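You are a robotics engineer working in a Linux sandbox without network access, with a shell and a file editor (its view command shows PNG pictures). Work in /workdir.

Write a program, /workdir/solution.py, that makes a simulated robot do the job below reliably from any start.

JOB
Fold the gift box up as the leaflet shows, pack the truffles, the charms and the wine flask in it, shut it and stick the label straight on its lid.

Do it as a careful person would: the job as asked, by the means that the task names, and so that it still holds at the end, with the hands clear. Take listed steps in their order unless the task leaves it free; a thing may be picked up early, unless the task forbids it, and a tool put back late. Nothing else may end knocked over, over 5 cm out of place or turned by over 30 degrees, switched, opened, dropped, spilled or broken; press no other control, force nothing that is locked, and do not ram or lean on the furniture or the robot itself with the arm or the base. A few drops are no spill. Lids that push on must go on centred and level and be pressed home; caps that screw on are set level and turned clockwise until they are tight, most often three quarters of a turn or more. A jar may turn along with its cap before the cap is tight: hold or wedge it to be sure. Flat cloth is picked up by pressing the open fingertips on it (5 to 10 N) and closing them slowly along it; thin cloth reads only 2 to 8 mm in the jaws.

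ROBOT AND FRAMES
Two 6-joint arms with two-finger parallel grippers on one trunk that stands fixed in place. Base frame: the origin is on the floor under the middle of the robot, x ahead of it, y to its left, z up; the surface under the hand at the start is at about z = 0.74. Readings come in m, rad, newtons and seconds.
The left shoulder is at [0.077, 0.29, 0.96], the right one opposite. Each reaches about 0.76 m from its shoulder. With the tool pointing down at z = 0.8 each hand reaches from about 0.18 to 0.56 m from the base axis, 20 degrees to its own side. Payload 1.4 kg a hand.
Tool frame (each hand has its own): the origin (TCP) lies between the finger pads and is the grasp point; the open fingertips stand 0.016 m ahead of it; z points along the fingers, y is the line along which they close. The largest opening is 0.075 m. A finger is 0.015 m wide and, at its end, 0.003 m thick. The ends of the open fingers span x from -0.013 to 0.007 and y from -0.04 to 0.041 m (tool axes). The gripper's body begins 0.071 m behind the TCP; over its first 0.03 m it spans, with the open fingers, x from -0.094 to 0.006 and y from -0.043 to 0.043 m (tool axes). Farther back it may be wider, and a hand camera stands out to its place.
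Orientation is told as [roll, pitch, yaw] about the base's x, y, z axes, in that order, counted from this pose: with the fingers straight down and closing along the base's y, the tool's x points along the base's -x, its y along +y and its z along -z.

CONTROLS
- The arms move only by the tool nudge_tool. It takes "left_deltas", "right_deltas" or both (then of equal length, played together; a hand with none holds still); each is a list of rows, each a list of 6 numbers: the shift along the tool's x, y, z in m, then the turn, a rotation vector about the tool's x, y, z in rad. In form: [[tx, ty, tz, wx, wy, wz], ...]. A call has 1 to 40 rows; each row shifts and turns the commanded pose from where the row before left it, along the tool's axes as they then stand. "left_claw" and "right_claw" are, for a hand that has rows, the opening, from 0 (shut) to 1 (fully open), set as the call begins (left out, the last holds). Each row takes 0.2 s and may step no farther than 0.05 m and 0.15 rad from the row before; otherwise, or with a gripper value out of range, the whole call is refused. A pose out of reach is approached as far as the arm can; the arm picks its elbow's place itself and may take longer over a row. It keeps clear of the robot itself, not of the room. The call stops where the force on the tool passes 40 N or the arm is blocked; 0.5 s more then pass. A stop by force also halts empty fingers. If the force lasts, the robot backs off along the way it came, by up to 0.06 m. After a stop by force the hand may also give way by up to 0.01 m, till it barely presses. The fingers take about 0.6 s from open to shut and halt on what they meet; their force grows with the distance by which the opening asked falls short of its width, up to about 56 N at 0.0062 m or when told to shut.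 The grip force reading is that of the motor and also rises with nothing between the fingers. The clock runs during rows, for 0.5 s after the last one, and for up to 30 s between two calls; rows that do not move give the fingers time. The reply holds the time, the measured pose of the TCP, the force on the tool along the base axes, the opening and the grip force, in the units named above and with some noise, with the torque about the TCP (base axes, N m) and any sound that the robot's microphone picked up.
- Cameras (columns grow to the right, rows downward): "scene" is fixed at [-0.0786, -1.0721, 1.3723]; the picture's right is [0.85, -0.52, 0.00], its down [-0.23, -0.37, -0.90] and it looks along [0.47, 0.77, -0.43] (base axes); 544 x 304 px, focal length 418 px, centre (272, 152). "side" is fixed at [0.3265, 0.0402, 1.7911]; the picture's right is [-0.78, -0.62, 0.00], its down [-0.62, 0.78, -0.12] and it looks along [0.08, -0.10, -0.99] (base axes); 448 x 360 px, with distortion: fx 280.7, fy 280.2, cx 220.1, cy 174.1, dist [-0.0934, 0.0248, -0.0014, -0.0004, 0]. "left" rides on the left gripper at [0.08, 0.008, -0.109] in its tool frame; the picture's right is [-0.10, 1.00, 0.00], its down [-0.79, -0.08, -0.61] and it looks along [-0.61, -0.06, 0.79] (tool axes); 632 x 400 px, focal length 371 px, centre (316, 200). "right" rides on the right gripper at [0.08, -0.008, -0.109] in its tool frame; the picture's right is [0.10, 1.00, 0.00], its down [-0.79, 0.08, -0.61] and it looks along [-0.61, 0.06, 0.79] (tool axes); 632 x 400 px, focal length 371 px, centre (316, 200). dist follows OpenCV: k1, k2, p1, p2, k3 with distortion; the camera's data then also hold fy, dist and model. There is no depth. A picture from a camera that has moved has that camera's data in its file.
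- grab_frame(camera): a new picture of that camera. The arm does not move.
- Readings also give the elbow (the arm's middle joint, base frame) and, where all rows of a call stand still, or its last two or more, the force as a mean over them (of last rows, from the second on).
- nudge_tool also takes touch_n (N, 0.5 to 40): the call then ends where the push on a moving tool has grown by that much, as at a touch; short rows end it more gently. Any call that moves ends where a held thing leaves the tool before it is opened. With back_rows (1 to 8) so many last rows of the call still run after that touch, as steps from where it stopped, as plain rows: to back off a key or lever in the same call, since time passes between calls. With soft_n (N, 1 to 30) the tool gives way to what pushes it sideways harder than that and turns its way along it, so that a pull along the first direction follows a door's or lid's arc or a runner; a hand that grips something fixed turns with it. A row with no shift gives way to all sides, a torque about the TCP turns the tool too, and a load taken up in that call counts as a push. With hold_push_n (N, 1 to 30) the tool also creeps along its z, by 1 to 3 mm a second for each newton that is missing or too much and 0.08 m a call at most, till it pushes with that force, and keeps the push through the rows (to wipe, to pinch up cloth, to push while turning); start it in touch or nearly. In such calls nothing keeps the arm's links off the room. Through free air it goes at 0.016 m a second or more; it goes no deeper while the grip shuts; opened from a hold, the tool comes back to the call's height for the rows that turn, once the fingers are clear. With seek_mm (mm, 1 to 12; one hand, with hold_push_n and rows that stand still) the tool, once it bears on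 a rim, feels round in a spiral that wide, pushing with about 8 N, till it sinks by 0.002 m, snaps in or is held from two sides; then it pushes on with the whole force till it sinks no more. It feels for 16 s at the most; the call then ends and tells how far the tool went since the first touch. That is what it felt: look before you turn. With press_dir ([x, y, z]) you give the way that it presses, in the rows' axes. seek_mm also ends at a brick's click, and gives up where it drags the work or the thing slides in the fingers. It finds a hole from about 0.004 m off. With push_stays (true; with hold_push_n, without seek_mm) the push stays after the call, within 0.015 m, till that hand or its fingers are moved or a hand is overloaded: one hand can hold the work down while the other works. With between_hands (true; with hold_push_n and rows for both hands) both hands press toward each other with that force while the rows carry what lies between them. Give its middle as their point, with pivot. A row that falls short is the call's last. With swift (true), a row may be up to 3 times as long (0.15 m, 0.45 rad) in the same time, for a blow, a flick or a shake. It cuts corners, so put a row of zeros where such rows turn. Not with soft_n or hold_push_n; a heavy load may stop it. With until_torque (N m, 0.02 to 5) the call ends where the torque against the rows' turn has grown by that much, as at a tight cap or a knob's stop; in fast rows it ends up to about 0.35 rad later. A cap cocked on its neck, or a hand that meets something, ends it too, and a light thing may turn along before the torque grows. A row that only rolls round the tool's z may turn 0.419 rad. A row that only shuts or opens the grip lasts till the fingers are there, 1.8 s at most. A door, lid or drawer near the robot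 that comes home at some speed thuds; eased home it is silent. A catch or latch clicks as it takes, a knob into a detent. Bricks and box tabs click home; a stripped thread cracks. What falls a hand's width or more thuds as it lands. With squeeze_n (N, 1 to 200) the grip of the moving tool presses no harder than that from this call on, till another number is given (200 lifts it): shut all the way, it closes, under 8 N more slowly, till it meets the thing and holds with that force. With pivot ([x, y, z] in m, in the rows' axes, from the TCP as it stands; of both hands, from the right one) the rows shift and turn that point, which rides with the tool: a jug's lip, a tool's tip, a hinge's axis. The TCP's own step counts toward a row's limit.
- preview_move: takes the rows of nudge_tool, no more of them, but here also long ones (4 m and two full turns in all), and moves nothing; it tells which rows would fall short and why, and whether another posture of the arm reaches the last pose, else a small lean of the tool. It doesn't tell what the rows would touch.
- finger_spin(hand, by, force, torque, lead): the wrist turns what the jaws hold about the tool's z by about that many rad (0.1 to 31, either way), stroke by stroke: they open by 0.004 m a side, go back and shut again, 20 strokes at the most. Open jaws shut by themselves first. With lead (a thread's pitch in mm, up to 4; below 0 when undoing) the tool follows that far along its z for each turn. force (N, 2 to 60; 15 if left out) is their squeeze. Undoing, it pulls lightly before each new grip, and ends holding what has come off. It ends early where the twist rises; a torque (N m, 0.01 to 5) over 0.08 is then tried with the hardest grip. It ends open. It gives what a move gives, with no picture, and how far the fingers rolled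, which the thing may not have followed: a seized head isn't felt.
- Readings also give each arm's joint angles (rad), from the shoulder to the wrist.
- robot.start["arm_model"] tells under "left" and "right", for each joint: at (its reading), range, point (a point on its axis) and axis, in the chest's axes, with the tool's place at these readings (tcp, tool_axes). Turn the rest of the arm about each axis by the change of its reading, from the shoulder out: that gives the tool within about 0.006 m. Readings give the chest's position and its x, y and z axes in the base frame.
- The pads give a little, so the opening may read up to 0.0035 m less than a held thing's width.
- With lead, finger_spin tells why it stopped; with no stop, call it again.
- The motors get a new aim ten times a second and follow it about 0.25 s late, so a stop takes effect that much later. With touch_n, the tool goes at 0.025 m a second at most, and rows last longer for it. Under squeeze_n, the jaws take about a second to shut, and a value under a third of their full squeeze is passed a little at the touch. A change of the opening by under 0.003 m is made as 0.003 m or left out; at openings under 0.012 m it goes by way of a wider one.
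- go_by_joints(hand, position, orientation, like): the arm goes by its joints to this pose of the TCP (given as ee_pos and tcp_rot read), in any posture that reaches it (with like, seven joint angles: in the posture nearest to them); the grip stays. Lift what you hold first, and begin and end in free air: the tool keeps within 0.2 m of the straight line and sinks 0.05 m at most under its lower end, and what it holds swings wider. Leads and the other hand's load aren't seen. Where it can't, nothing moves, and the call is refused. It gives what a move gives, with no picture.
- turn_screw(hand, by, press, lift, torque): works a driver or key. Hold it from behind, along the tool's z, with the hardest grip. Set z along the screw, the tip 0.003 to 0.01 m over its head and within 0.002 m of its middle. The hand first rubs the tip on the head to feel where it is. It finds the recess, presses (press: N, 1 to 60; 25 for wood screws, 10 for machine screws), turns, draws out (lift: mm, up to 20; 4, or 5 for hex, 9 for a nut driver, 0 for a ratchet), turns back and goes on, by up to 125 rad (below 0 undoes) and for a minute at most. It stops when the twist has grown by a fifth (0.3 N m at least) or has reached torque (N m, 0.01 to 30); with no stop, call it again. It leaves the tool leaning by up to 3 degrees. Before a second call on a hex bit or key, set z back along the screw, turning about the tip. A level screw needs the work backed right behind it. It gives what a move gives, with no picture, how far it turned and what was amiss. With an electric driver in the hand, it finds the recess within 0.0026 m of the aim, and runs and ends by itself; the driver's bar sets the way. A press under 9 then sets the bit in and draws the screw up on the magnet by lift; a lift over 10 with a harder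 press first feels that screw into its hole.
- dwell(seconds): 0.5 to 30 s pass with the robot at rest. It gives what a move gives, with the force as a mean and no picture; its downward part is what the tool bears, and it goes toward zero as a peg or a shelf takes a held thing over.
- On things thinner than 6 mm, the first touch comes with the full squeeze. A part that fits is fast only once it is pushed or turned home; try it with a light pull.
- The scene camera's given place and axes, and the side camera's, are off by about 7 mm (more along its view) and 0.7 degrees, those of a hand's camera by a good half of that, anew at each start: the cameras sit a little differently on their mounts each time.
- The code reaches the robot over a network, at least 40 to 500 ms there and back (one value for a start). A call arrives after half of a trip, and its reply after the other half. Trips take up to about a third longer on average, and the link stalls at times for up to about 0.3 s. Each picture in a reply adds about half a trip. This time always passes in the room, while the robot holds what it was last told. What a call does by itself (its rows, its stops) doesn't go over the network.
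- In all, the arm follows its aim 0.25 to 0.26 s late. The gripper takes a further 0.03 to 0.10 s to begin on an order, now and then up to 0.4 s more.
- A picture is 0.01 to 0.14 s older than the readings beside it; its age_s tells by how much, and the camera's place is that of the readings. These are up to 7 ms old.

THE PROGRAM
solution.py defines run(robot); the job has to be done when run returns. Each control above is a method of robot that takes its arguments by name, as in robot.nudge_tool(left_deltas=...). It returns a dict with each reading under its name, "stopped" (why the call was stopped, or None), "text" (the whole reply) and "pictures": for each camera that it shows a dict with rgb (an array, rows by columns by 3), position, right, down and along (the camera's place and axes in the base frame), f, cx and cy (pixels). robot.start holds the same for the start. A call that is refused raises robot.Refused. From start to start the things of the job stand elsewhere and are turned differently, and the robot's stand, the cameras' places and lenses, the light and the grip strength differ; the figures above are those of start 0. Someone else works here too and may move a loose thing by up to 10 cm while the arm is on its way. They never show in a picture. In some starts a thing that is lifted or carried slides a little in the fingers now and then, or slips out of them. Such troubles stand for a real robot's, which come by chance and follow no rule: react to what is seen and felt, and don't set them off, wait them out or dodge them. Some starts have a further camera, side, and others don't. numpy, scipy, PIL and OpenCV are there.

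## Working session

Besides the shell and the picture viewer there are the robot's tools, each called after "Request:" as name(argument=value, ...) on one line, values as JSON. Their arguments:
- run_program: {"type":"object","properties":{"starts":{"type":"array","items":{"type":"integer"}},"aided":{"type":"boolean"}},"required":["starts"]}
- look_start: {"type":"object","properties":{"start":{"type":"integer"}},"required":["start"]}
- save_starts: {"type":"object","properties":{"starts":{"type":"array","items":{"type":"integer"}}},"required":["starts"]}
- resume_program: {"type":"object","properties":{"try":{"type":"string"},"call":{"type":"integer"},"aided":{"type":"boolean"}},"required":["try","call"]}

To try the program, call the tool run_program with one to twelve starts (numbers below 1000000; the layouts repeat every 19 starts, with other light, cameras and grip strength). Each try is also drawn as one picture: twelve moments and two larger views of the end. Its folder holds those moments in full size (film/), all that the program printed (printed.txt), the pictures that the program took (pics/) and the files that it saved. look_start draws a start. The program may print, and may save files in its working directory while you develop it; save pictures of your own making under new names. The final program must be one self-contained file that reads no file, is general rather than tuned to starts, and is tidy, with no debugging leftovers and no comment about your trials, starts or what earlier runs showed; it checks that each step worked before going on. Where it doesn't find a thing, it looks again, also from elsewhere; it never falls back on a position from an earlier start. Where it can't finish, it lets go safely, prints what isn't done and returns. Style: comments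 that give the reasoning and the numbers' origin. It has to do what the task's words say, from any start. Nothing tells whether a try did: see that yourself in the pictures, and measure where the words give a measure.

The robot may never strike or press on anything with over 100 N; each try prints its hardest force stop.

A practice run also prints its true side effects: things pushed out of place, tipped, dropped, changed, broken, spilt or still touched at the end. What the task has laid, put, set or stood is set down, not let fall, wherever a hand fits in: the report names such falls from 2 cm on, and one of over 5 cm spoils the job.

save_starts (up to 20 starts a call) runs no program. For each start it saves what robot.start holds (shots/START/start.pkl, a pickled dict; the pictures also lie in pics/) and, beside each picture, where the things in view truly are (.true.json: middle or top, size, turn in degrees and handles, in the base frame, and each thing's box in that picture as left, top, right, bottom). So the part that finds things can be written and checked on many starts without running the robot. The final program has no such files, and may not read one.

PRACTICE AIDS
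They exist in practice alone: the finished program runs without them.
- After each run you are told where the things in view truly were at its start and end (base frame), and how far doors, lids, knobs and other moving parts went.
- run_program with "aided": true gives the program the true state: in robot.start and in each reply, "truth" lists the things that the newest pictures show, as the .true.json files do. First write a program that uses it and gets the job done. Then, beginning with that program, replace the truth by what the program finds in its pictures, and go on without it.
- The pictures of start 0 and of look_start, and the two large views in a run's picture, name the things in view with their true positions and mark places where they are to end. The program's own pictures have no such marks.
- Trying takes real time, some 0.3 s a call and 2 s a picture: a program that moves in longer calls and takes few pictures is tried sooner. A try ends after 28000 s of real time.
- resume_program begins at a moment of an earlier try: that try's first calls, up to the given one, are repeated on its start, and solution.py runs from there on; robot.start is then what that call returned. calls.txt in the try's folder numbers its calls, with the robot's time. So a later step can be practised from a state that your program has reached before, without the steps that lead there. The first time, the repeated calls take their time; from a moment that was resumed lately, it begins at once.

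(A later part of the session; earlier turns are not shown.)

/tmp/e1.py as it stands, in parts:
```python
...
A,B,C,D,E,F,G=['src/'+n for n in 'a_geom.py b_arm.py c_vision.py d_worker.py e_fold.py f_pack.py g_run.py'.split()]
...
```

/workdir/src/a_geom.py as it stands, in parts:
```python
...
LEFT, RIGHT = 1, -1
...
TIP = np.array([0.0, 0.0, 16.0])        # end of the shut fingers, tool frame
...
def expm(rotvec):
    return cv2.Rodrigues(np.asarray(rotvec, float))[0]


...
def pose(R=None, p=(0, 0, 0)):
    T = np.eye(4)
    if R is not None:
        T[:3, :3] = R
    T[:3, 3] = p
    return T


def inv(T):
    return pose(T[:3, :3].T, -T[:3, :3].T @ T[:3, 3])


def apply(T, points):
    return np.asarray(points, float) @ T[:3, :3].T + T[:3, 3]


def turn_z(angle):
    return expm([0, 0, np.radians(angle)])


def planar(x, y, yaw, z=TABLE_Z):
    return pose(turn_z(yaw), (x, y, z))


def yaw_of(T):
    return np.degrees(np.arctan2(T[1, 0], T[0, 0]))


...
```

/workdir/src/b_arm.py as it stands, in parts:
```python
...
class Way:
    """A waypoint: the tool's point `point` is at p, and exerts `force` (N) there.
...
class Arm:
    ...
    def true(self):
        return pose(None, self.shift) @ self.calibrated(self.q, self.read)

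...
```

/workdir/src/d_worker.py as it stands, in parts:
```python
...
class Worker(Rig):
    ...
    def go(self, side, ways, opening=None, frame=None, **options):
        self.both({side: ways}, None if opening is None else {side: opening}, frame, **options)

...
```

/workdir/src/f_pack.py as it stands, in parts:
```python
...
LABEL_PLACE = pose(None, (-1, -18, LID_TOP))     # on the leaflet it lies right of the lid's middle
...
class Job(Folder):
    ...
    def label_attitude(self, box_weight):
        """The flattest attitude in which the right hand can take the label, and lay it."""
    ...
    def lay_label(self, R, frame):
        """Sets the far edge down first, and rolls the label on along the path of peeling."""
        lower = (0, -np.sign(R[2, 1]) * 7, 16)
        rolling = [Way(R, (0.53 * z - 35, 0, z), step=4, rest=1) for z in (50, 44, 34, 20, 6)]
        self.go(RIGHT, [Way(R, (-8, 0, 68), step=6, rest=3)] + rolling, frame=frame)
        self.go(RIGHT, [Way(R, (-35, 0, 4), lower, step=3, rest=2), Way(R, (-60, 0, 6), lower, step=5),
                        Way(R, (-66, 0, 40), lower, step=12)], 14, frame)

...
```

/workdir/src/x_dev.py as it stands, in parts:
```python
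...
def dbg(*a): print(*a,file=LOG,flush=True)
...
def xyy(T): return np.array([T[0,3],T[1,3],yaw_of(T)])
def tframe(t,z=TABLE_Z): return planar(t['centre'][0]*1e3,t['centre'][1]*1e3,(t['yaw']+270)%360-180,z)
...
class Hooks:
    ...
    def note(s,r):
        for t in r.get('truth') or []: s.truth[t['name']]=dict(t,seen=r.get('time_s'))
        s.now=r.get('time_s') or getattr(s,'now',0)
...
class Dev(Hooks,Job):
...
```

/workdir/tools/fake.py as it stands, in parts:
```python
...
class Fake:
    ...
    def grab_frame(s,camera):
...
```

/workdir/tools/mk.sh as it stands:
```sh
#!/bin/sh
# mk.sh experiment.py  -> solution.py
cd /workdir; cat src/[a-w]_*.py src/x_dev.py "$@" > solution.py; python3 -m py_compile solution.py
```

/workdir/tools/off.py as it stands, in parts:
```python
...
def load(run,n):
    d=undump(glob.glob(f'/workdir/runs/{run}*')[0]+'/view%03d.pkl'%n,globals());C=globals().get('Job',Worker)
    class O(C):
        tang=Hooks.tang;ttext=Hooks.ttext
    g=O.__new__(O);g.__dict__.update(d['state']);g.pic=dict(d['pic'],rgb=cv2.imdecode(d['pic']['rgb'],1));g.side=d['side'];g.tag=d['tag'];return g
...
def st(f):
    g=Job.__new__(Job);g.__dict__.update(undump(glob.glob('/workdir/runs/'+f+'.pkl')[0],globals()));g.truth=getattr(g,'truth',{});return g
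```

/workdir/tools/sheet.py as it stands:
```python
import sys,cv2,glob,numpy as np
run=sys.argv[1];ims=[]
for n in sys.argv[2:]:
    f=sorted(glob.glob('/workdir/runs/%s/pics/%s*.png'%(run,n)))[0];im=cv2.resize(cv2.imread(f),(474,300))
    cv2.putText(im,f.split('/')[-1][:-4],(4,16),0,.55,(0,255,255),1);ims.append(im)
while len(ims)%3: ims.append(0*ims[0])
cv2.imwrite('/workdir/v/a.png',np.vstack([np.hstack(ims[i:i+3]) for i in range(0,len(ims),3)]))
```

```bash
cd /workdir && cut -c1-200 runs/135_start242/dbg.txt | sed 's/lbe~90 lfe~90 li~87 lo~90 lt~92//; s/rbe~90 rfe~90 ri~8. ro~90 rt~9.//' | head -50; python3 tools/sheet.py 131_start240 410 420 426 429
```

```text
    look L v73 q1.00  e(3.4 -11.9 y0.6) li+3 lt-3 rt-3 ri+4 sh [-2.4  2.9  0.3]
679 c292 carry L   | B=89 F=89 lbe=90 lfe=90 li=87 lo=90 lt=93  box(351 -27 y14 t0)
    settle off 2.8
    look R v75 q0.97  e(3.7 -8.9 y1.2) li+3 lt-3 rt-3 ri+4 sh [1.0 0.1 1.1]
      c298 R [  79 -128  131]>[  82 -129  132] F[-1  0  1] w0 | B~89 F=89 b=90 lbe=90 lfe=90 li=87 lo=90 lt=94 rbe=90 rfe~90 ri~86 ro~90 rt=93 box(351 -27 y14 t0)
      c300 R [ 48 -44 137]>[ 54 -44 139] F[-1 -1  0] w0 | B~89 F=89 L=-6 b=89 lbe=90 lfe=90 li=87 lo=90 lt=94 rbe~90 rfe~90 ri~86 ro~90 rt=93 rw=164 box(350 -28 y14 t0)
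      c302 R [  -2 -161  156]>[   0 -161  155] F[-1  0  0] w0 | B=89 F=89 L~-6 lbe=90 lfe=90 li=87 lo=90 lt=94 rbe~90 rfe~90 ri~86 ro~90 rt=93 rw=95 box(350 -28 y14 t0)
      c303 R [ -35 -150  185]>[ -32 -150  184] F[-2 -1  0] w75 | B=89 F=89 L~-6 lbe=90 lfe=90 li=87 lo=90 lt=94 rbe~90 rfe~90 ri~86 ro~90 rt=93 rw=95 box(350 -28 y14 t0)
    settle off 2.9
    look R v77 q0.98  e(4.0 -9.4 y0.6) li+3 lt-4 rt-3 ri+4 L+4 sh [ 1.6  1.0 -2.3]
715 c297 fold_wing R | B~89 F~89 L~-6 lbe~90 lfe~90 li~87 lo~90 lt~94  rw~95 box(350 -28 y14 t0)
    look L v79 q0.98  e(4.3 -10.3 y0.5) li+3 lt-3 rt-3 ri+4 L+4 sh [-2.9  4.4  1.2]
      c315 L [ 79 128 131]>[ 79 128 133] F[-2  0  1] w0 | B=89 F=90 L~-6 lbe=90 lfe~90 li~87 lo~90 lt=93 rbe=90 rfe=90 ri=86 ro=90 rt=93 rw=95 box(350 -28 y14 t0)
      c317 L [ 47  44 137]>[ 54  43 145] F[-1  1 -1] w0 | B~89 F=90 L=-6 b=88 lbe~90 lfe~90 li~87 lo~90 lt=93 lw=163 rbe=90 rfe=90 ri=86 ro=90 rt=93 rw=95 box(350 -28 y14 t0)
      c319 L [ -3 161 155]>[ -2 161 157] F[ 2 -1  0] w0 | B=89 F=90 lbe~90 lfe~90 li~87 lo~90 lt=93 lw=94 rbe=90 rfe=90 ri=86 ro=90 rt=93 rw=95 box(350 -28 y14 t0)
      c320 L [-35 150 185]>[-35 150 187] F[0 0 0] w75 | B=89 F=90 lbe~90 lfe~90 li~87 lo~90 lt=93 lw=94 rbe=90 rfe=90 ri=86 ro=90 rt=93 rw=95 box(350 -28 y14 t0)
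    look L v81 q0.98  e(3.8 -10.6 y0.3) li+3 lt-3 rt-3 ri+4 lw-3 sh [-1.0  4.1 -1.5]
765 c314 fold_wing L | B~89 F~90 lbe~90 lfe~90 li~87 lo~90 lt~93 lw~94  rw~95 box(350 -28 y14 t0)
    look L v83 q0.97  e(4.1 -10.9 y0.6) li+3 lt-3 rt-3 ri+4 sh [-2.1  4.5  3.0]
786 c322 fold_tuck  | B~90 F~90 L~-11 T~48 lbe~90 lfe~90 li~87 lo~90 lt~93 lw~94  rw~95 box(350 -28 y14 t0)
    look L v85 q0.99  e(4.6 -9.7 y1.4) li+3 lt-3 rt-3 ri+4 sh [-2.4  4.5  2.7]
    look L v87 q1.00  e(4.1 -10.3 y0.9) li+3 rt-3 ri+4 lw-3 L-4 rw-4 sh [-2.1  3.9  2.5]
820 c337 close_lid  | B~91 F~89 L~91 T~88  lw~93  rw~94 box(347 -29 y14 t0)
SAVED s7 call 347 t=820
END B~91 F~89 L~91 T~88  lw~93  rw~94 box(347 -29 y14 t0) c[-2, 0, 28, 0, 0] l[-83, -308, 75, 16, 0] t[2, 5, 11, 0, 0] w[-2, 1, 46, -1, 0]
```

View /workdir/v/a.png

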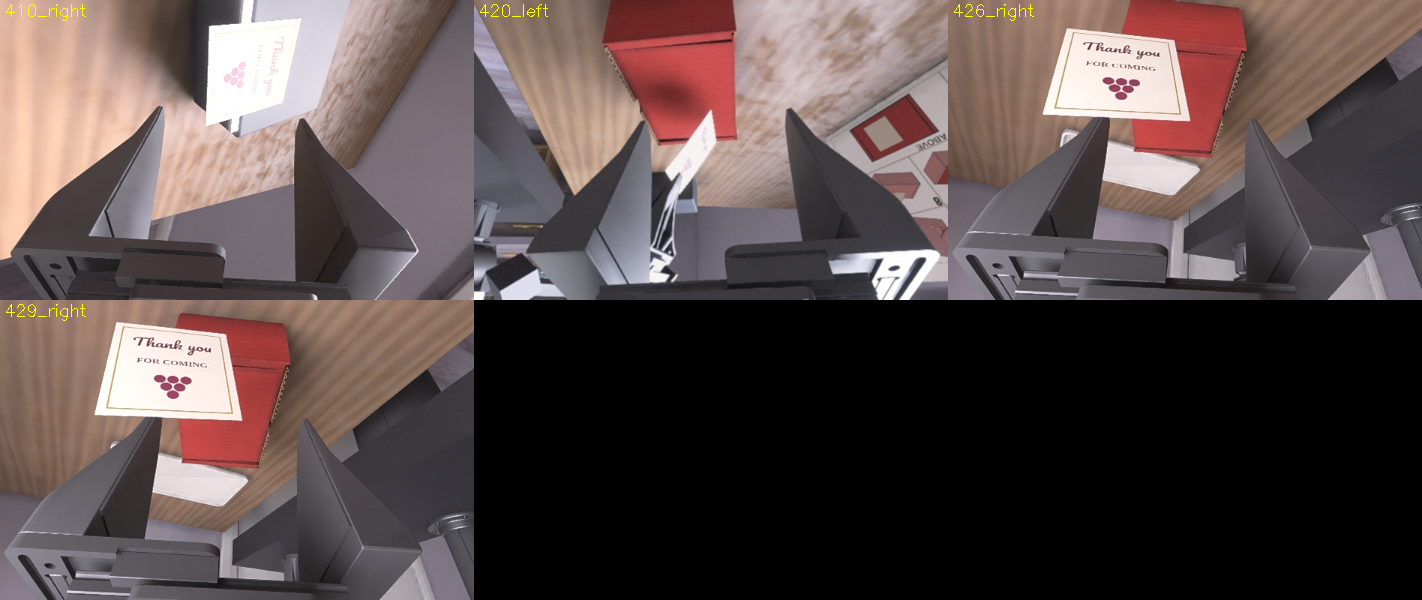

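```bash
cd /workdir && cat > dev/m1.py <<'EOF'

def run(robot):
    g=robot.g=Dev(robot,'131_start240/c386',386);g.keep=False
    R=g.label_attitude(1)
    frame=g.box.frame@LABEL_PLACE@planar(2.6,.8,-.8,0)
    dbg(R, xyy(inv(g.box.frame@LABEL_PLACE)@frame), (inv(frame)@g.arm[-1].way.pose())[:3,:3])
    R=(inv(g.box.frame@LABEL_PLACE)@g.arm[-1].way.pose())[:3,:3]
    lower = (0, -np.sign(R[2, 1]) * 7, 16)
    def snap(tag):
        r=robot.grab_frame(camera='left');g.note(r);t=g.truth['label'];A=g.arm[-1]
        dbg(tag,apply(inv(frame)@A.true(),TIP).round(1),'F',A.felt,'w%.1f'%A.width,'lab',apply(inv(tframe(g.truth['gift box'])),1e3*np.array(t['centre'])),t['tilt'],{k:v for k,v in t.items() if k not in('centre','tilt','name','box','seen')})
    snap('start')
    for w in [Way(R, (-8, 0, 68), step=6, rest=3)]+[Way(R, (0.53 * z - 35, 0, z), step=4, rest=1) for z in (50, 44, 34, 20, 6)]:
        g.go(RIGHT,[w],frame=frame);snap(str(w.p))
    for w in [Way(R, (-35, 0, 4), lower, step=3, rest=2), Way(R, (-45, 0, 5), lower, step=5),Way(R, (-60, 0, 6), lower, step=5),Way(R, (-66, 0, 40), lower, step=12)]:
        g.go(RIGHT,[w],14,frame);snap(str(w.p))
EOF
tools/mk.sh dev/m1.py
```

```text
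(no output)
```

Request:
resume_program(try="131_start240", call=386, aided=true)

```text
start 240: the program ran to its end; ended at 845 s after 21 calls; force stops 0; side effects: none; picture: runs/136_start240/film.png
truly, at the start (base frame, m): gift box middle [0.28, -0.095, 0.741], turned -105.0 degrees; truffles middle [0.367, 0.269, 0.753], turned -90.0 degrees; gift box inside top [0.284, -0.096, 0.743], turned -105.0 degrees; charms middle [0.282, 0.27, 0.753], turned -90.0 degrees; wine flask middle [0.452, 0.269, 0.755], turned 0.0 degrees; label middle [0.372, -0.445, 0.815], turned -73.0 degrees; gift box back wall middle [0.369, -0.118, 0.741], turned to -0.0 degrees (shut 90.0, open 0.0); gift box left inner wall middle [0.332, 0.105, 0.741], turned to 0.0 degrees (shut 90.0, open 0.0); gift box left wall top middle [0.323, 0.068, 0.741], turned to 0.0 degrees (shut 90.0, open 0.0); gift box right back ear middle [0.338, -0.229, 0.741], turned to 0.0 degrees (shut 90.0, open 0.0); gift box right outer wall middle [0.247, -0.219, 0.741], turned to -0.0 degrees (shut 90.0, open 0.0); gift box left outer wall middle [0.313, 0.03, 0.741], turned to -0.0 degrees (shut 90.0, open 0.0); gift box front wall middle [0.191, -0.071, 0.741], turned to 0.0 degrees (shut 90.0, open 0.0); gift box left front ear middle [0.222, 0.04, 0.741], turned to -0.0 degrees (shut 90.0, open 0.0); gift box lid middle [0.456, -0.141, 0.741], turned to -0.0 degrees (shut 90.0, open 0.0); gift box left back ear middle [0.397, -0.006, 0.741], turned to 0.0 degrees (shut 90.0, open 0.0)
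truly, at the end (base frame, m): gift box middle [0.369, -0.005, 0.741], turned -71.0 degrees; truffles middle [0.369, 0.001, 0.751], turned -71.0 degrees; gift box inside top [0.373, -0.003, 0.743], turned -71.0 degrees; charms middle [0.371, -0.005, 0.768], turned -71.0 degrees; label middle [0.373, -0.023, 0.814], turned -71.0 degrees; gift box lid middle [0.37, -0.004, 0.812], turned to 89.7 degrees (shut 90.0, open 0.0); gift box tuck flap middle [0.319, -0.022, 0.779], turned to 90.0 degrees (shut 90.0, open 0.0); gift box front wall middle [0.316, -0.023, 0.777], turned to 89.3 degrees (shut 90.0, open 0.0); gift box right wall top middle [0.399, -0.09, 0.812], turned to 92.9 degrees (shut 90.0, open 0.0); gift box right front ear middle [0.369, -0.1, 0.776], turned to 89.5 degrees (shut 90.0, open 0.0); gift box right lid wing middle [0.397, -0.081, 0.786], turned to 91.0 degrees (shut 90.0, open 0.0); gift box right inner wall middle [0.398, -0.086, 0.777], turned to 86.6 degrees (shut 90.0, open 0.0); gift box right outer wall middle [0.4, -0.093, 0.777], turned to 89.6 degrees (shut 90.0, open 0.0); gift box left wall top middle [0.339, 0.081, 0.812], turned to 91.7 degrees (shut 90.0, open 0.0); gift box left front ear middle [0.31, 0.07, 0.776], turned to 89.5 degrees (shut 90.0, open 0.0); gift box left lid wing middle [0.343, 0.073, 0.786], turned to 90.8 degrees (shut 90.0, open 0.0)
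truly, parts that move: gift box back wall turns from 90 (shut) to 0 (open) degrees: -0 at the start, -0.1 to 138.8 on the way, 90.9 at the end; gift box left inner wall turns from 90 (shut) to 0 (open) degrees: 0 at the start, 0 to 110 on the way, 87.7 at the end; gift box left wall top turns from 90 (shut) to 0 (open) degrees: 0 at the start, 0 to 98.1 on the way, 91.7 at the end; gift box right back ear turns from 90 (shut) to 0 (open) degrees: 0 at the start, -0.6 to 143.6 on the way, 89.5 at the end; gift box right outer wall turns from 90 (shut) to 0 (open) degrees: -0 at the start, -4 to 90.4 on the way, 89.6 at the end; gift box left outer wall turns from 90 (shut) to 0 (open) degrees: -0 at the start, -0.7 to 90.4 on the way, 89.6 at the end; gift box front wall turns from 90 (shut) to 0 (open) degrees: 0 at the start, -42 to 148.6 on the way, 89.3 at the end; gift box left front ear turns from 90 (shut) to 0 (open) degrees: -0 at the start, -33.7 to 146.1 on the way, 89.5 at the end
```

```bash
cd /workdir && cut -c1-220 runs/136_start240/dbg.txt; ls runs/136_start240/pics | grep png | tail -12; sed -n 385,392p runs/131_start240/calls.txt | cut -c1-200
```

```text
[[-0.3  0.8  0.6]
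 [ 0.9  0.0  0.4]
 [ 0.3  0.6 -0.7]] [ 2.6  0.8 -0.8] [[-0.0  0.8  0.6]
 [ 1.0  0.0  0.0]
 [ 0.0  0.6 -0.8]]
start [-9.6  1.6 83.4] F [-1.0 -2.1  0.4] w0.4 lab [  5.5 -16.9 131.0] 56 {'size': [0.07, 0.08, 0.0], 'yaw': -70.0, 'foot_top_z': [0.838, 0.904]}
[-8.0  0.0 68.0] [-9.4  0.8 68.7] F [-1.5 -1.1  0.1] w0.4 lab [  6.1 -18.2 116.0] 56 {'size': [0.07, 0.08, 0.0], 'yaw': -71.0, 'foot_top_z': [0.823, 0.889]}
[-8.5  0.0 50.0] [-10.4   1.6  50.6] F [-1.3 -1.2  1.4] w0.4 lab [ 10.2 -18.6 102.0] 45 {'size': [0.07, 0.08, 0.0], 'yaw': -71.0, 'foot_top_z': [0.813, 0.871]}
[-11.7   0.0  44.0] [-12.5   1.7  45.2] F [-0.1  0.0  1.5] w0.4 lab [ 10.2 -18.6  99.0] 39 {'size': [0.07, 0.08, 0.0], 'yaw': -71.0, 'foot_top_z': [0.813, 0.866]}
[-17.0   0.0  34.0] [-19.0   1.1  34.7] F [0.2 0.1 2.2] w0.4 lab [  7.1 -18.5  94.0] 29 {'size': [0.07, 0.08, 0.0], 'yaw': -71.0, 'foot_top_z': [0.813, 0.855]}
[-24.4   0.0  20.0] [-25.0   1.2  21.6] F [ 0.8 -0.6  1.4] w0.4 lab [  2.6 -19.1  88.0] 13 {'size': [0.07, 0.08, 0.0], 'yaw': -71.0, 'foot_top_z': [0.813, 0.842]}
[-31.8   0.0   6.0] [-28.6   2.0  11.7] F [-1.4 -3.1  4.3] w0.4 lab [  2.6 -19.9  82.0] 3 {'size': [0.07, 0.08, 0.0], 'yaw': -71.0, 'foot_top_z': [0.811, 0.832]}
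[-35.0   0.0   4.0] [-29.6   0.5   9.2] F [-0.1  0.5 -0.3] w14.1 lab [ -1.1 -18.6  79.0] 1 {'size': [0.07, 0.08, 0.0], 'yaw': -71.0, 'foot_top_z': [0.813, 0.825]}
[-45.0   0.0   5.0] [-39.9   1.7   9.8] F [ 2.3  0.4 -0.9] w14.1 lab [ -2.1 -18.3  75.0] 1 {'size': [0.07, 0.08, 0.0], 'yaw': -71.0, 'foot_top_z': [0.813, 0.816]}
[-60.0   0.0   6.0] [-55.8   1.5  10.6] F [ 2.6  1.5 -1.4] w14.1 lab [ -2.1 -18.3  74.0] 1 {'size': [0.07, 0.08, 0.0], 'yaw': -71.0, 'foot_top_z': [0.813, 0.814]}
[-66.0   0.0  40.0] [-62.5   1.0  44.0] F [ 0.6  0.8 -2.0] w14.1 lab [ -2.1 -18.3  74.0] 1 {'size': [0.07, 0.08, 0.0], 'yaw': -71.0, 'foot_top_z': [0.813, 0.814]}
436_scene.png
437_left.png
439_left.png
441_left.png
443_left.png
445_left.png
447_left.png
449_left.png
451_left.png
453_left.png
455_left.png
457_left.png
385 829.0 s grab_frame
386 829.1 s grab_frame
387 835.8 s nudge_tool
388 839.0 s nudge_tool
389 841.0 s nudge_tool
390 848.2 s nudge_tool
391 848.3 s grab_frame
392 848.4 s grab_frame
```

```bash
cd /workdir && python3 - <<'EOF'
import cv2,numpy as np
ims=[]
for n in (439,441,443,445,447,449,451,453,455):
    im=cv2.imread('runs/136_start240/pics/%d_left.png'%n)[60:260,180:420]
    im=cv2.resize(im,None,fx=2,fy=2,interpolation=cv2.INTER_CUBIC);cv2.putText(im,str(n),(5,20),0,.7,(0,255,255),2);ims.append(im)
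cv2.imwrite('v/a.png',np.vstack([np.hstack(ims[i:i+3]) for i in (0,3,6)]))
EOF
grep -n "c386\|c387\|c388" runs/131_start240/dbg.txt | head; ls runs/131_start240/ | head -80 | tr '\n' ' '
```

```text
91:839 c386 lay_label  | B~91 F=89 L=92 T=88 lbe~90 lfe=90 li~88 lo~90 lt=92 lw=91 rbe~90 rfe=90 ri=87 ro=90 rt=93 rw=91 box(370 -4 y19 t0)
c112.pkl c117.pkl c124.pkl c131.pkl c140.pkl c145.pkl c162.pkl c166.pkl c171.pkl c181.pkl c186.pkl c193.pkl c200.pkl c209.pkl c213.pkl c218.pkl c228.pkl c237.pkl c241.pkl c246.pkl c266.pkl c286.pkl c313.pkl c317.pkl c33.pkl c333.pkl c340.pkl c355.pkl c37.pkl c373.pkl c386.pkl c46.pkl c65.pkl c79.pkl c97.pkl calls.txt dbg.txt film film.png pics printed.txt s1.pkl s2.pkl s3.pkl s4.pkl s5.pkl s6.pkl s7.pkl solution.py view001.pkl view002.pkl view003.pkl view004.pkl view005.pkl view006.pkl view007.pkl view008.pkl view009.pkl view010.pkl view011.pkl view012.pkl view013.pkl view014.pkl view015.pkl view016.pkl view017.pkl view018.pkl view019.pkl view020.pkl view021.pkl view022.pkl view023.pkl view024.pkl view025.pkl view026.pkl view027.pkl view028.pkl view029.pkl view030.pkl view031.pkl 
```

View /workdir/v/a.png

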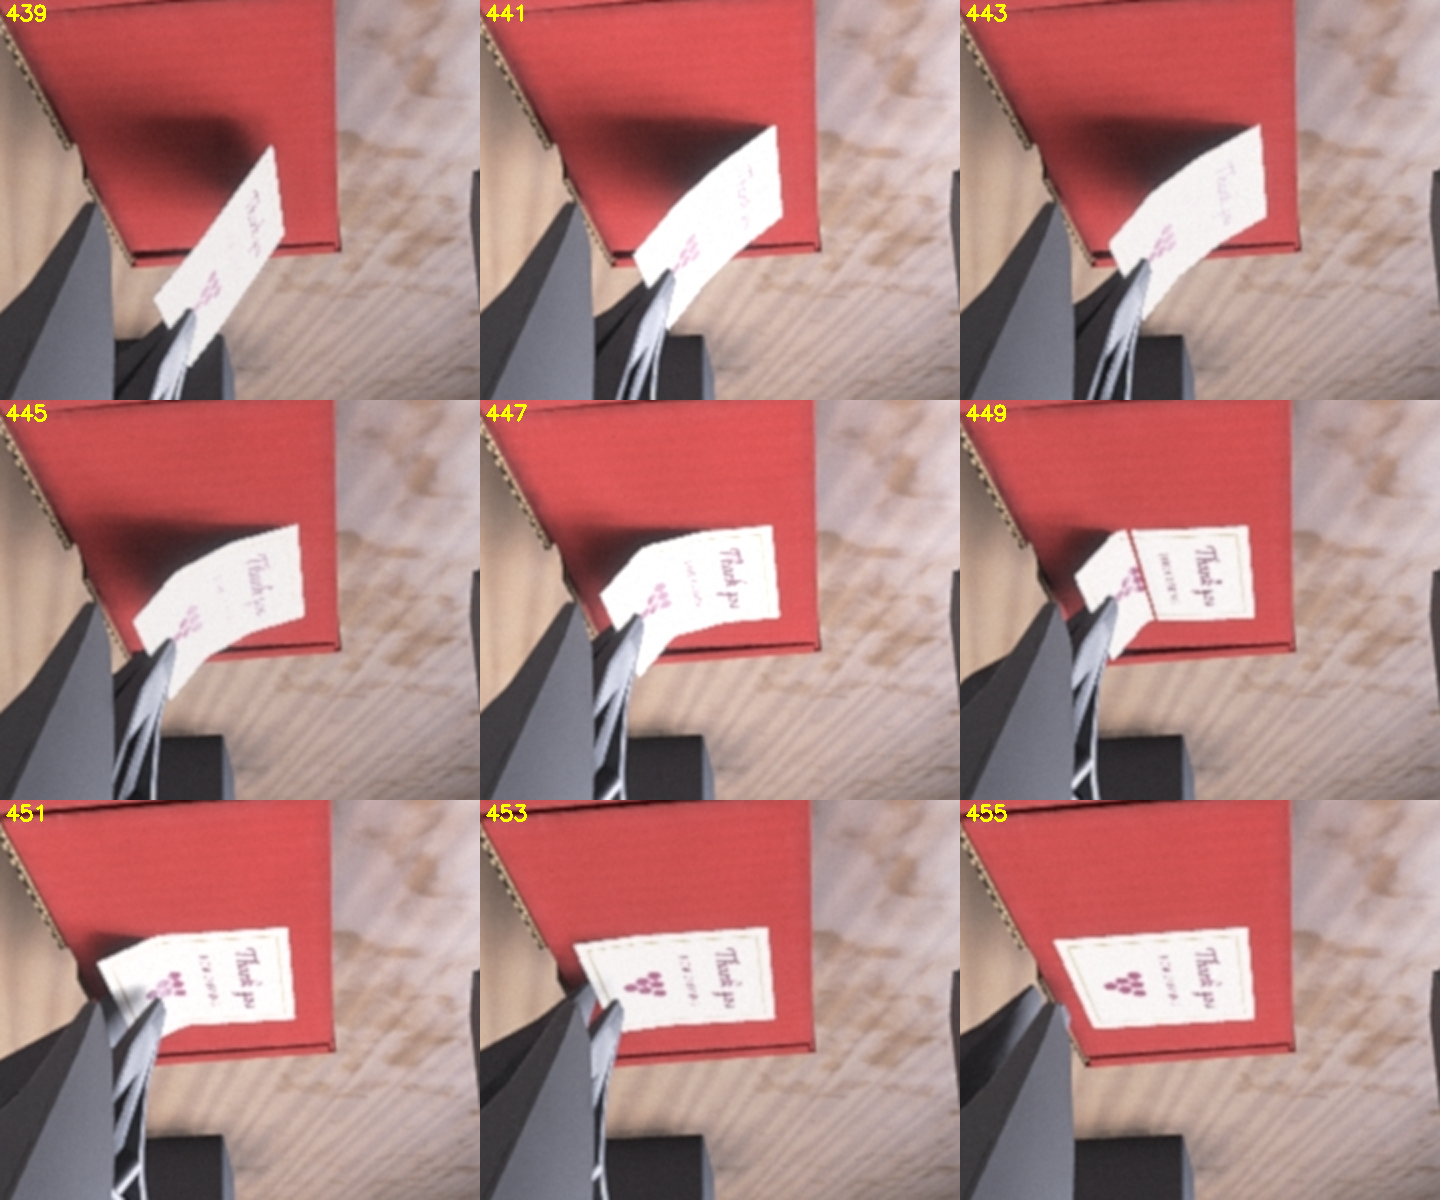

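```bash
cd /workdir && tools/py - <<'EOF'
from off import *
for n in (99,100,101,102,104):
    d=load('131_start240',n)
    S=d['state'] if isinstance(d,dict) else None
    if S is None: print(type(d)); break
    t=S['truth']['label'];print(n,d['side'],t['centre'],t['yaw'],t['tilt'],t.get('foot_top_z'),t['seen'],S['now'], S['arm'][-1].true()[:3,3].round())
EOF
python3 - <<'EOF'
import cv2,numpy as np
a=cv2.imread('/workdir/runs/131_start240/pics/427_scene.png');b=cv2.imread('/workdir/runs/131_start240/pics/426_right.png');c=cv2.imread('/workdir/runs/131_start240/pics/432_right.png')
a=cv2.resize(a[40:240,150:400],None,fx=2.5,fy=2.5,interpolation=cv2.INTER_CUBIC)
b=cv2.resize(b[0:250,80:360],None,fx=2,fy=2,interpolation=cv2.INTER_CUBIC);c=cv2.resize(c[0:250,80:360],None,fx=2,fy=2,interpolation=cv2.INTER_CUBIC)
cv2.imwrite('/workdir/v/a.png',np.hstack([a,b,c]))
EOF
cat src/d_worker.py | sed -n 1,175p
```

```text
<class 'off.load.<locals>.O'>


# ---------------------------------------------------------------- eye and hand together

BASE = np.eye(4)
SETTLE = 8          # rows at rest: after a quick move the hand arrives a second after its readings
WALL_BEYOND_TRAY = 185      # the table ends 150 mm or more left of the tray's middle, short of a wall
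# Places to look from, and the hand's yaw there. FAR takes in a whole side flap, and FACING
# shows a wing of the upright lid against the table.
NEAR, FAR, FACING = (-30, 150, 145, -90), (-40, 205, 165, -90), (-35, 150, 185, 0)


class Worker(Rig):
    """Keeps track of where things are, and moves the hands in the box's frame."""

    def __init__(self, robot):
        super().__init__(robot)
        self.box = Thing(PANELS, red_card, CARD, solid=False)
        self.tray = Thing.block((270, 150), grey, (0, 12))
        self.feeder = Thing.block((120, 118), grey, (0, 75))
        self.scene = camera_pose(robot.start["pictures"]["scene"])
        self.screens = []               # hulls that hide parts of the box from the cameras
        self.room = [0.0, 1e3]          # x between which the table is free
        self.holds = {}                 # side: (the box frame that it keeps to, its waypoint)
        self.retries = 0                # how often the present step has failed
        for arm in self.arm.values():
            arm.mount = inv(arm.read) @ camera_pose(robot.start["pictures"][arm.name])

    # ------------------------------------------------------------ moving

    def frame(self, side):
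        """A hand that holds the box must not follow each new estimate, or it would drag it."""
        return self.holds[side][0] if side in self.holds else self.box.frame

    def go(self, side, ways, opening=None, frame=None, **options):
        self.both({side: ways}, None if opening is None else {side: opening}, frame, **options)

    def both(self, paths, opening=None, frame=None, **options):
        paths = {s: [way.within(self.frame(s) if frame is None else frame) for way in path]
                 for s, path in paths.items()}
        why = self.play(paths, opening, **options)
        if why:
            raise Trouble(why)

    def wait(self, seconds):
        self.call("dwell", seconds=seconds)

    def park(self, *sides):
        """Out of the other arm's way, over the tray or the feeder."""
        self.both({s: [Way(attitude(-25 * s, 0, 10 * s), (310, 320 * s, TABLE_Z + 170))]
                   for s in sides}, frame=BASE)

    def pinches(self, side):
        """Whether there is card between the shut jaws: one layer reads 2 mm, a rolled wall 9."""
        return 1 < self.arm[side].width < 14

    def withdraw(self, side):
        """Draws a hand back along its fingers and up, from wherever it has got to."""
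        arm = self.arm[side]
        arm.rebase(arm.told)
        if self.pinches(side):
            self.play({side: [arm.way.but(rest=3)]}, {side: 28})
        self.holds.pop(side, None)
        if arm.way.p[2] < TABLE_Z + 160:
            way = arm.way.but(back=70, step=15)
            self.play({side: [way, way.but((0, 30 * side, max(0, TABLE_Z + 130 - way.p[2])))]})

    def leaning(self, side, ways, frame):
        """The first of the waypoints in reach, with the wrist leant toward the shoulder if need be."""
        for lean, way in itertools.product((0, 5, 10, 15, 20, 27, 35), ways):
            toward = apply(inv(frame), self.arm[side].chain.points[0]) - way.p
            axis = np.cross((0, 0, 1), toward) / np.linalg.norm(toward[:2])
            leant = way.but(R=expm(np.radians(lean) * axis) @ way.R)
            if self.arm[side].reaches([leant], frame):
                return leant
        raise Trouble("a place is out of the %s arm's reach" % NAME[side])

    def touch(self, side, R, xy, height=0.0, point=TIP, force=10.0):
        """Presses on something of known height, and corrects the arm's height by it."""
        arm = self.arm[side]
        for _ in range(5):
            self.go(side, [Way(R, (*xy, height + 4), point, step=12),
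                           Way(R, (*xy, height), point, (0, 0, -force), step=4, rest=2)])
            T = arm.true()
            low = apply(T, lowest(T[:3, :3], arm.width))[2] - TABLE_Z
            push = max(arm.felt[2], 0)
            arm.shift[2] += height - low - FLEX * push + (push < 4)
            if push >= 4:
                return
        raise Trouble("the fingers don't find the table")

    # ------------------------------------------------------------ looking

    def view(self, side, picture=None, doubt=None, screened=True):
        """A picture from a hand's camera, or with side None from the scene camera."""
        name = NAME.get(side, "scene")
        picture = picture or self.robot.grab_frame(camera=name)["pictures"][name]
        if side is None:
            view = View(picture, self.scene, self.box.frame[:3, 3], doubt or (1.5, 0.2))
            view.hide([SHELF], 3)
        else:
            arm = self.arm[side]
            T = pose(None, -arm.shift) @ arm.true()
            view = View(picture, T @ arm.mount, apply(T, TIP), doubt or (4.0, 0.7))
            view.hide([apply(T, hull) for hull in hand_hulls(arm.width)[:-2]], 6)
        others = [hull for s in NAME if s != side for hull in robot_hulls(self.arm[s])]
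        view.hide(others + self.screens * screened, 2 if side is None else 8)
        return view

    def settle(self, side, way, frame, opening=None):
        """Goes to a waypoint in free air, and comes to rest there for a picture."""
        self.go(side, [way.but(rest=SETTLE)], opening, frame)
        arm = self.arm[side]
        if np.linalg.norm(arm.read[:3, 3] - arm.told[:3, 3]) > 4:       # it has lost count
            arm.rebase(arm.read)

    def aim(self, side, R, target, distance, opening=OPENING):
        """Puts a point of the base frame into the upper half of a hand's picture, above the fingers."""
        point = apply(self.arm[side].mount, (0, -0.24 * distance, distance))
        ways = [Way(turn_z(turn) @ R, target, point) for turn in (0, 20, -20)]
        T = self.leaning(side, ways, BASE).pose()
        self.settle(side, Way(T[:3, :3], apply(T, TIP)), BASE, opening)

    def glance(self, side, screened=True):
        """A view that is trusted, so that what it shows is placed relative to the hand."""
        view, shift = self.view(side, doubt=(2.0, 0.2), screened=screened), self.arm[side].shift
        view.T, view.pivot = pose(None, shift) @ view.T, view.pivot + shift
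        return view

    def adopt(self, side, view):
        """Takes over what a fit has found of the error in a hand's place."""
        arm = self.arm[side]
        arm.correct(view.pivot - apply(arm.true(), TIP))

    def look(self, side, creases=None, spot=NEAR):
        """Finds the box anew with a hand's camera, from that hand's side, and the scene camera.

        `creases` = {name: how far its angle may be off}. Gives the two views.
        """
        for k in range(3):
            X, Y, Z, first = spot
            lean = max(0, 14 - (Y - 150) / 4)       # near the box the other arm needs room
            Y, Z = Y + 15 * k, Z + 30 * k           # each new look is from farther off
            ways = [Way(attitude(yaw * side, 0, lean * side), (X + ahead, side * Y, Z))
                    for yaw in np.linspace(first, -45, 4)[:3] for ahead in (0, 25, 50, 80)]
            self.settle(side, self.leaning(side, ways, self.box.frame), self.box.frame, OPENING)
            views, before = [self.view(side), self.view(None)], copy.copy(self.box)
            if self.match(views, creases or {}, k):
                self.adopt(side, views[0])
                return views
            self.box = before
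        raise Trouble("the box isn't seen")

    def has_moved(self, views):
        """Whether the views show the box elsewhere than it stood."""
        seen, reaches = copy.copy(self.box), (8, 6, 4, 3, 3)
        if seen.fit(views, (8, 3), reaches=reaches) < 0.6:      # it is far off, or the light is dim
            seen.search(views, 120, 18)
            seen.fit(views, (15, 4), reaches=reaches)
        return np.linalg.norm((seen.frame - self.box.frame)[:3, 3]) > 12

    def match(self, views, creases, lost):
        """Fits the box to the views: first coarsely by area, then finely by its edges."""
        if lost:
            self.box.search(views, 40 if self.holds else 120, 18)
        for crease, doubt in creases.items():
            if doubt >= 8:
                self.box.measure(views, crease, np.arange(-4 * doubt, 4 * doubt + 1, 4))
        # The scene camera's view may be dim and half hidden; a very good fit in the hand's will do.
        return self.box.fit(views, (8, 3), creases) > 0.7 or self.box.on_edge(views[:1]) > 0.83

    # ------------------------------------------------------------ finding the way about

    def calibrate(self):
        """Finds the blank, and from several views of it the errors of joints and cameras."""
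```

View /workdir/v/a.png

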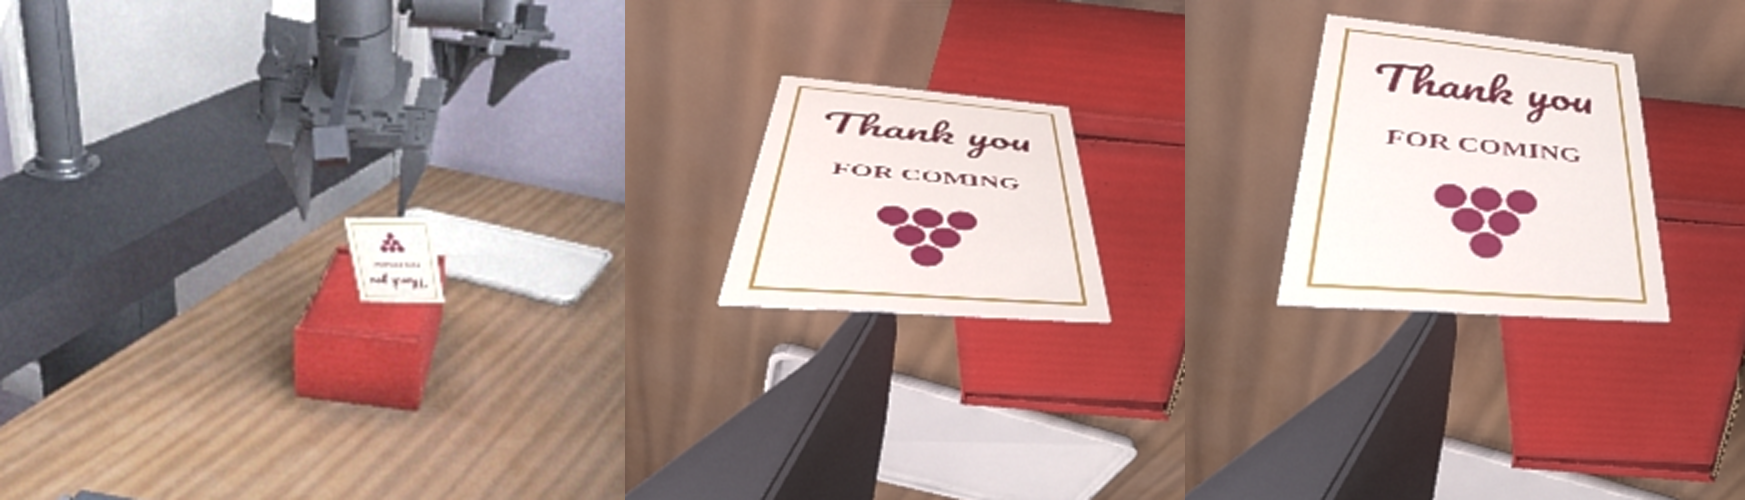

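```bash
cd /workdir && cat > dev/m1.py <<'EOF'

def run(robot):
    g=robot.g=Dev(robot,'131_start240/c386',386);g.keep=False
    frame=g.box.frame@LABEL_PLACE@planar(2.6,.8,-.8,0)
    R=(inv(g.box.frame@LABEL_PLACE)@g.arm[-1].way.pose())[:3,:3]
    lower = (0, -np.sign(R[2, 1]) * 7, 16)
    def snap(tag):
        r=robot.grab_frame(camera='left');g.note(r);t=g.truth['label'];A=g.arm[-1]
        dbg(tag,apply(inv(frame)@A.true(),TIP).round(1),'F',A.felt,'w%.1f'%A.width,'lab',apply(inv(tframe(g.truth['gift box'])),1e3*np.array(t['centre'])),t['tilt'],t['yaw'],t['foot_top_z'])
    g.go(RIGHT,[Way(R, (-8, 0, 68), step=6, rest=3)]+[Way(R, (0.53 * z - 35, 0, z), step=4, rest=1) for z in (50, 44, 34, 20, 6)],frame=frame);snap('rolled')
    g.go(RIGHT,[Way(R, (-35, 0, 4), lower, step=3, rest=2), Way(R, (-60, 0, 6), lower, step=5),Way(R, (-66, 0, 40), lower, step=12)],14,frame);snap('out')
EOF
tools/mk.sh dev/m1.py; tools/py - <<'EOF'
from off import *
S=st('131_start240/c386')
print(type(S))
EOF
sed -n 1,40p tools/off.py | cut -c1-200
```

```text
<class 'off.Job'>
"""offline access to saved views: from off import *"""
import sys,os,glob,json,time
os.makedirs('/tmp/fake',exist_ok=True);os.chdir('/tmp/fake')
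exec(''.join(open(f).read() for f in sorted(glob.glob('/workdir/src/[a-x]_*.py'))));os.chdir('/workdir')
def load(run,n):
    d=undump(glob.glob(f'/workdir/runs/{run}*')[0]+'/view%03d.pkl'%n,globals());C=globals().get('Job',Worker)
    class O(C):
        tang=Hooks.tang;ttext=Hooks.ttext
    g=O.__new__(O);g.__dict__.update(d['state']);g.pic=dict(d['pic'],rgb=cv2.imdecode(d['pic']['rgb'],1));g.side=d['side'];g.tag=d['tag'];return g
def overlay(v,things,text='',sc=.6,reach=3):
    im=np.clip(v.rgb,0,255).astype('u1')[...,::-1].copy();im[v.hidden>0]//=2;im=cv2.resize(im,None,fx=sc,fy=sc,interpolation=cv2.INTER_AREA if sc<1 else cv2.INTER_CUBIC)
    for t in things:
        _,P,n,e,ok=t.edges(v,reach)
        for u,o in zip(((v.project(P)+.5)*sc).astype(int),ok):
            if 0<=u[0]<im.shape[1] and 0<=u[1]<im.shape[0]: im[u[1]:u[1]+2,u[0]:u[0]+2]=(0,255,0) if o else(255,255,0)
    cv2.putText(im,text,(3,14),0,.45,(0,0,0),3);cv2.putText(im,text,(3,14),0,.45,(0,255,255),1);return im
def sheet(ims,cols=4,out='/workdir/v/a.png'):
    h=max(i.shape[0] for i in ims);w=max(i.shape[1] for i in ims);ims=[np.pad(i,((0,h-i.shape[0]),(0,w-i.shape[1]),(0,0))) for i in ims];ims+=[ims[0]*0]*(-len(ims)%cols)
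    cv2.imwrite(out,np.vstack([np.hstack(ims[i:i+cols]) for i in range(0,len(ims),cols)]))
def st(f):
    g=Job.__new__(Job);g.__dict__.update(undump(glob.glob('/workdir/runs/'+f+'.pkl')[0],globals()));g.truth=getattr(g,'truth',{});return g
```

Request:
resume_program(try="131_start240", call=386, aided=true)

```text
start 240: the program ran to its end; ended at 839 s after 4 calls; force stops 0; side effects: none; picture: runs/137_start240/film.png
truly, at the start (base frame, m): gift box middle [0.28, -0.095, 0.741], turned -105.0 degrees; truffles middle [0.367, 0.269, 0.753], turned -90.0 degrees; gift box inside top [0.284, -0.096, 0.743], turned -105.0 degrees; charms middle [0.282, 0.27, 0.753], turned -90.0 degrees; wine flask middle [0.452, 0.269, 0.755], turned 0.0 degrees; label middle [0.372, -0.445, 0.815], turned -73.0 degrees; gift box back wall middle [0.369, -0.118, 0.741], turned to -0.0 degrees (shut 90.0, open 0.0); gift box left inner wall middle [0.332, 0.105, 0.741], turned to 0.0 degrees (shut 90.0, open 0.0); gift box left wall top middle [0.323, 0.068, 0.741], turned to 0.0 degrees (shut 90.0, open 0.0); gift box right back ear middle [0.338, -0.229, 0.741], turned to 0.0 degrees (shut 90.0, open 0.0); gift box right outer wall middle [0.247, -0.219, 0.741], turned to -0.0 degrees (shut 90.0, open 0.0); gift box left outer wall middle [0.313, 0.03, 0.741], turned to -0.0 degrees (shut 90.0, open 0.0); gift box front wall middle [0.191, -0.071, 0.741], turned to 0.0 degrees (shut 90.0, open 0.0); gift box left front ear middle [0.222, 0.04, 0.741], turned to -0.0 degrees (shut 90.0, open 0.0); gift box lid middle [0.456, -0.141, 0.741], turned to -0.0 degrees (shut 90.0, open 0.0); gift box left back ear middle [0.397, -0.006, 0.741],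 turned to 0.0 degrees (shut 90.0, open 0.0)
truly, at the end (base frame, m): label middle [0.374, -0.023, 0.815], turned -71.0 degrees; gift box tuck flap middle [0.319, -0.023, 0.781], turned to 90.9 degrees (shut 90.0, open 0.0); gift box lid middle [0.37, -0.004, 0.813], turned to 88.7 degrees (shut 90.0, open 0.0); gift box front wall middle [0.316, -0.024, 0.777], turned to 89.3 degrees (shut 90.0, open 0.0); gift box right wall top middle [0.4, -0.09, 0.812], turned to 92.9 degrees (shut 90.0, open 0.0); gift box right lid wing middle [0.398, -0.081, 0.786], turned to 91.0 degrees (shut 90.0, open 0.0); gift box right inner wall middle [0.399, -0.086, 0.777], turned to 86.6 degrees (shut 90.0, open 0.0); gift box right outer wall middle [0.401, -0.093, 0.777], turned to 89.6 degrees (shut 90.0, open 0.0); gift box left wall top middle [0.34, 0.08, 0.812], turned to 91.7 degrees (shut 90.0, open 0.0); gift box left lid wing middle [0.343, 0.073, 0.786], turned to 90.8 degrees (shut 90.0, open 0.0); gift box left inner wall middle [0.341, 0.077, 0.777], turned to 87.7 degrees (shut 90.0, open 0.0); gift box back wall middle [0.422, 0.014, 0.777], turned to 90.9 degrees (shut 90.0, open 0.0); gift box left outer wall middle [0.338, 0.084, 0.777], turned to 89.6 degrees (shut 90.0, open 0.0); gift tray middle [0.367, 0.269, 0.746], turned -90.0 degrees; label feeder middle [0.413, -0.432, 0.777], turned -73.0 degrees
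truly, parts that move: gift box back wall turns from 90 (shut) to 0 (open) degrees: -0 at the start, -0 to 91.1 on the way, 90.9 at the end; gift box left inner wall turns from 90 (shut) to 0 (open) degrees: 0 at the start, 0 to 87.7 on the way, 87.7 at the end; gift box left wall top turns from 90 (shut) to 0 (open) degrees: 0 at the start, 0 to 91.7 on the way, 91.7 at the end; gift box right back ear turns from 90 (shut) to 0 (open) degrees: 0 at the start, 0 to 0 on the way, 0 at the end; gift box right outer wall turns from 90 (shut) to 0 (open) degrees: -0 at the start, -0 to 89.6 on the way, 89.6 at the end; gift box left outer wall turns from 90 (shut) to 0 (open) degrees: -0 at the start, -0 to 89.6 on the way, 89.6 at the end; gift box front wall turns from 90 (shut) to 0 (open) degrees: 0 at the start, 0 to 89.3 on the way, 89.3 at the end; gift box left front ear turns from 90 (shut) to 0 (open) degrees: -0 at the start, -0 to -0 on the way, -0 at the end
```

```bash
cd /workdir && cut -c1-220 runs/137_start240/dbg.txt; python3 - <<'EOF'
import cv2,numpy as np,glob
fs=sorted(glob.glob('/workdir/runs/137_start240/pics/*left.png'))[-2:]
ims=[cv2.resize(cv2.imread(f)[60:260,180:420],None,fx=2,fy=2,interpolation=cv2.INTER_CUBIC) for f in fs]
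cv2.imwrite('/workdir/v/a.png',np.hstack(ims))
EOF
diff <(sed -n '/def lay_label/,/def press_label/p' runs/131_start240/solution.py | head -12) <(sed -n '/def lay_label/,/def press_label/p' src/f_pack.py); sed -n 375,392p runs/131_start240/calls.txt | tr '\n' ';'; tail -5 runs/137_start240/calls.txt | tr '\n' ';'
```

```text
rolled [-28.0   2.4  11.9] F [-1.7 -1.6  7.0] w0.4 lab [  0.8 -18.4  82.0] 5 -71.0 [0.811, 0.833]
out [-62.3   0.8  44.2] F [ 1.8  0.5 -1.9] w14.1 lab [ -3.7 -18.9  75.0] 0 -71.0 [0.814, 0.815]
375 801.0 s grab_frame;376 805.3 s nudge_tool;377 807.5 s nudge_tool;378 809.7 s nudge_tool;379 811.7 s nudge_tool;380 813.5 s nudge_tool;381 818.9 s nudge_tool;382 822.0 s nudge_tool;383 825.4 s nudge_tool;384 829.0 s nudge_tool;385 829.0 s grab_frame;386 829.1 s grab_frame;387 835.8 s nudge_tool;388 839.0 s nudge_tool;389 841.0 s nudge_tool;390 848.2 s nudge_tool;391 848.3 s grab_frame;392 848.4 s grab_frame;386 829.1 s grab_frame;387 835.6 s nudge_tool;388 835.7 s grab_frame;389 838.9 s nudge_tool;390 839.0 s grab_frame;
```

View /workdir/v/a.png

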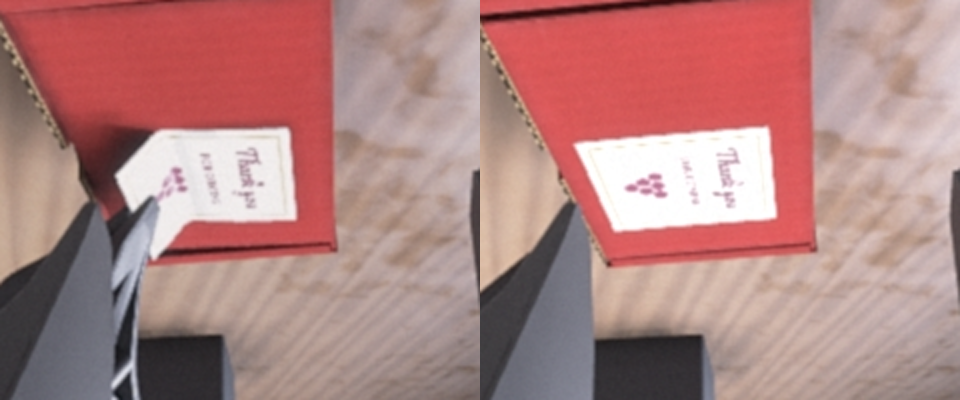

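```bash
cd /workdir && cat > dev/lab.py <<'EOF'

def setup(robot):
    g=robot.g=Dev(robot,'131_start240/c386',386);g.keep=False
    z,x=np.array([1.,0,0]),np.array([0,1.,0]);R=expm([0,np.radians(52),0])@np.c_[x,np.cross(z,x),z]
    w=g.arm[-1].way;Rf=w.R@R.T;tip=np.array([-6,0,82]);frame=pose(Rf,w.p-Rf@tip)
    pitch=expm([0, np.arctan(abs(R[0, 1] / R[2, 1])) + 0.04, 0]);hanging = pose(pitch, tip + 29 * pitch[:, 0])
    seen = inv(g.box.frame@LABEL_PLACE) @ g.label.frame
    beyond = apply(seen, (40, 0, 0))[0] - apply(hanging, (40, 0, 0))[0]
    frame=frame @ pose(turn_z(-0.7 * yaw_of(inv(hanging) @ seen)), (-beyond, 0, 0))
    dbg(xyy(inv(g.box.frame@LABEL_PLACE)@frame))
    def snap(tag):
        r=robot.grab_frame(camera='left');g.note(r);t=g.truth['label'];A=g.arm[-1]
        dbg(tag,apply(inv(frame)@A.true(),TIP).round(1),'F',A.felt,'w%.1f'%A.width,'lab',apply(inv(tframe(g.truth['gift box'])),1e3*np.array(t['centre'])),t['tilt'],t['yaw'],t['foot_top_z'])
    return g,R,frame,snap
EOF
cat > dev/m1.py <<'EOF'

def run(robot):
    g,R,frame,snap=setup(robot)
    g.lay_label(R,frame);snap('out')
EOF
tools/mk.sh dev/lab.py dev/m1.py
```

```text
(no output)
```

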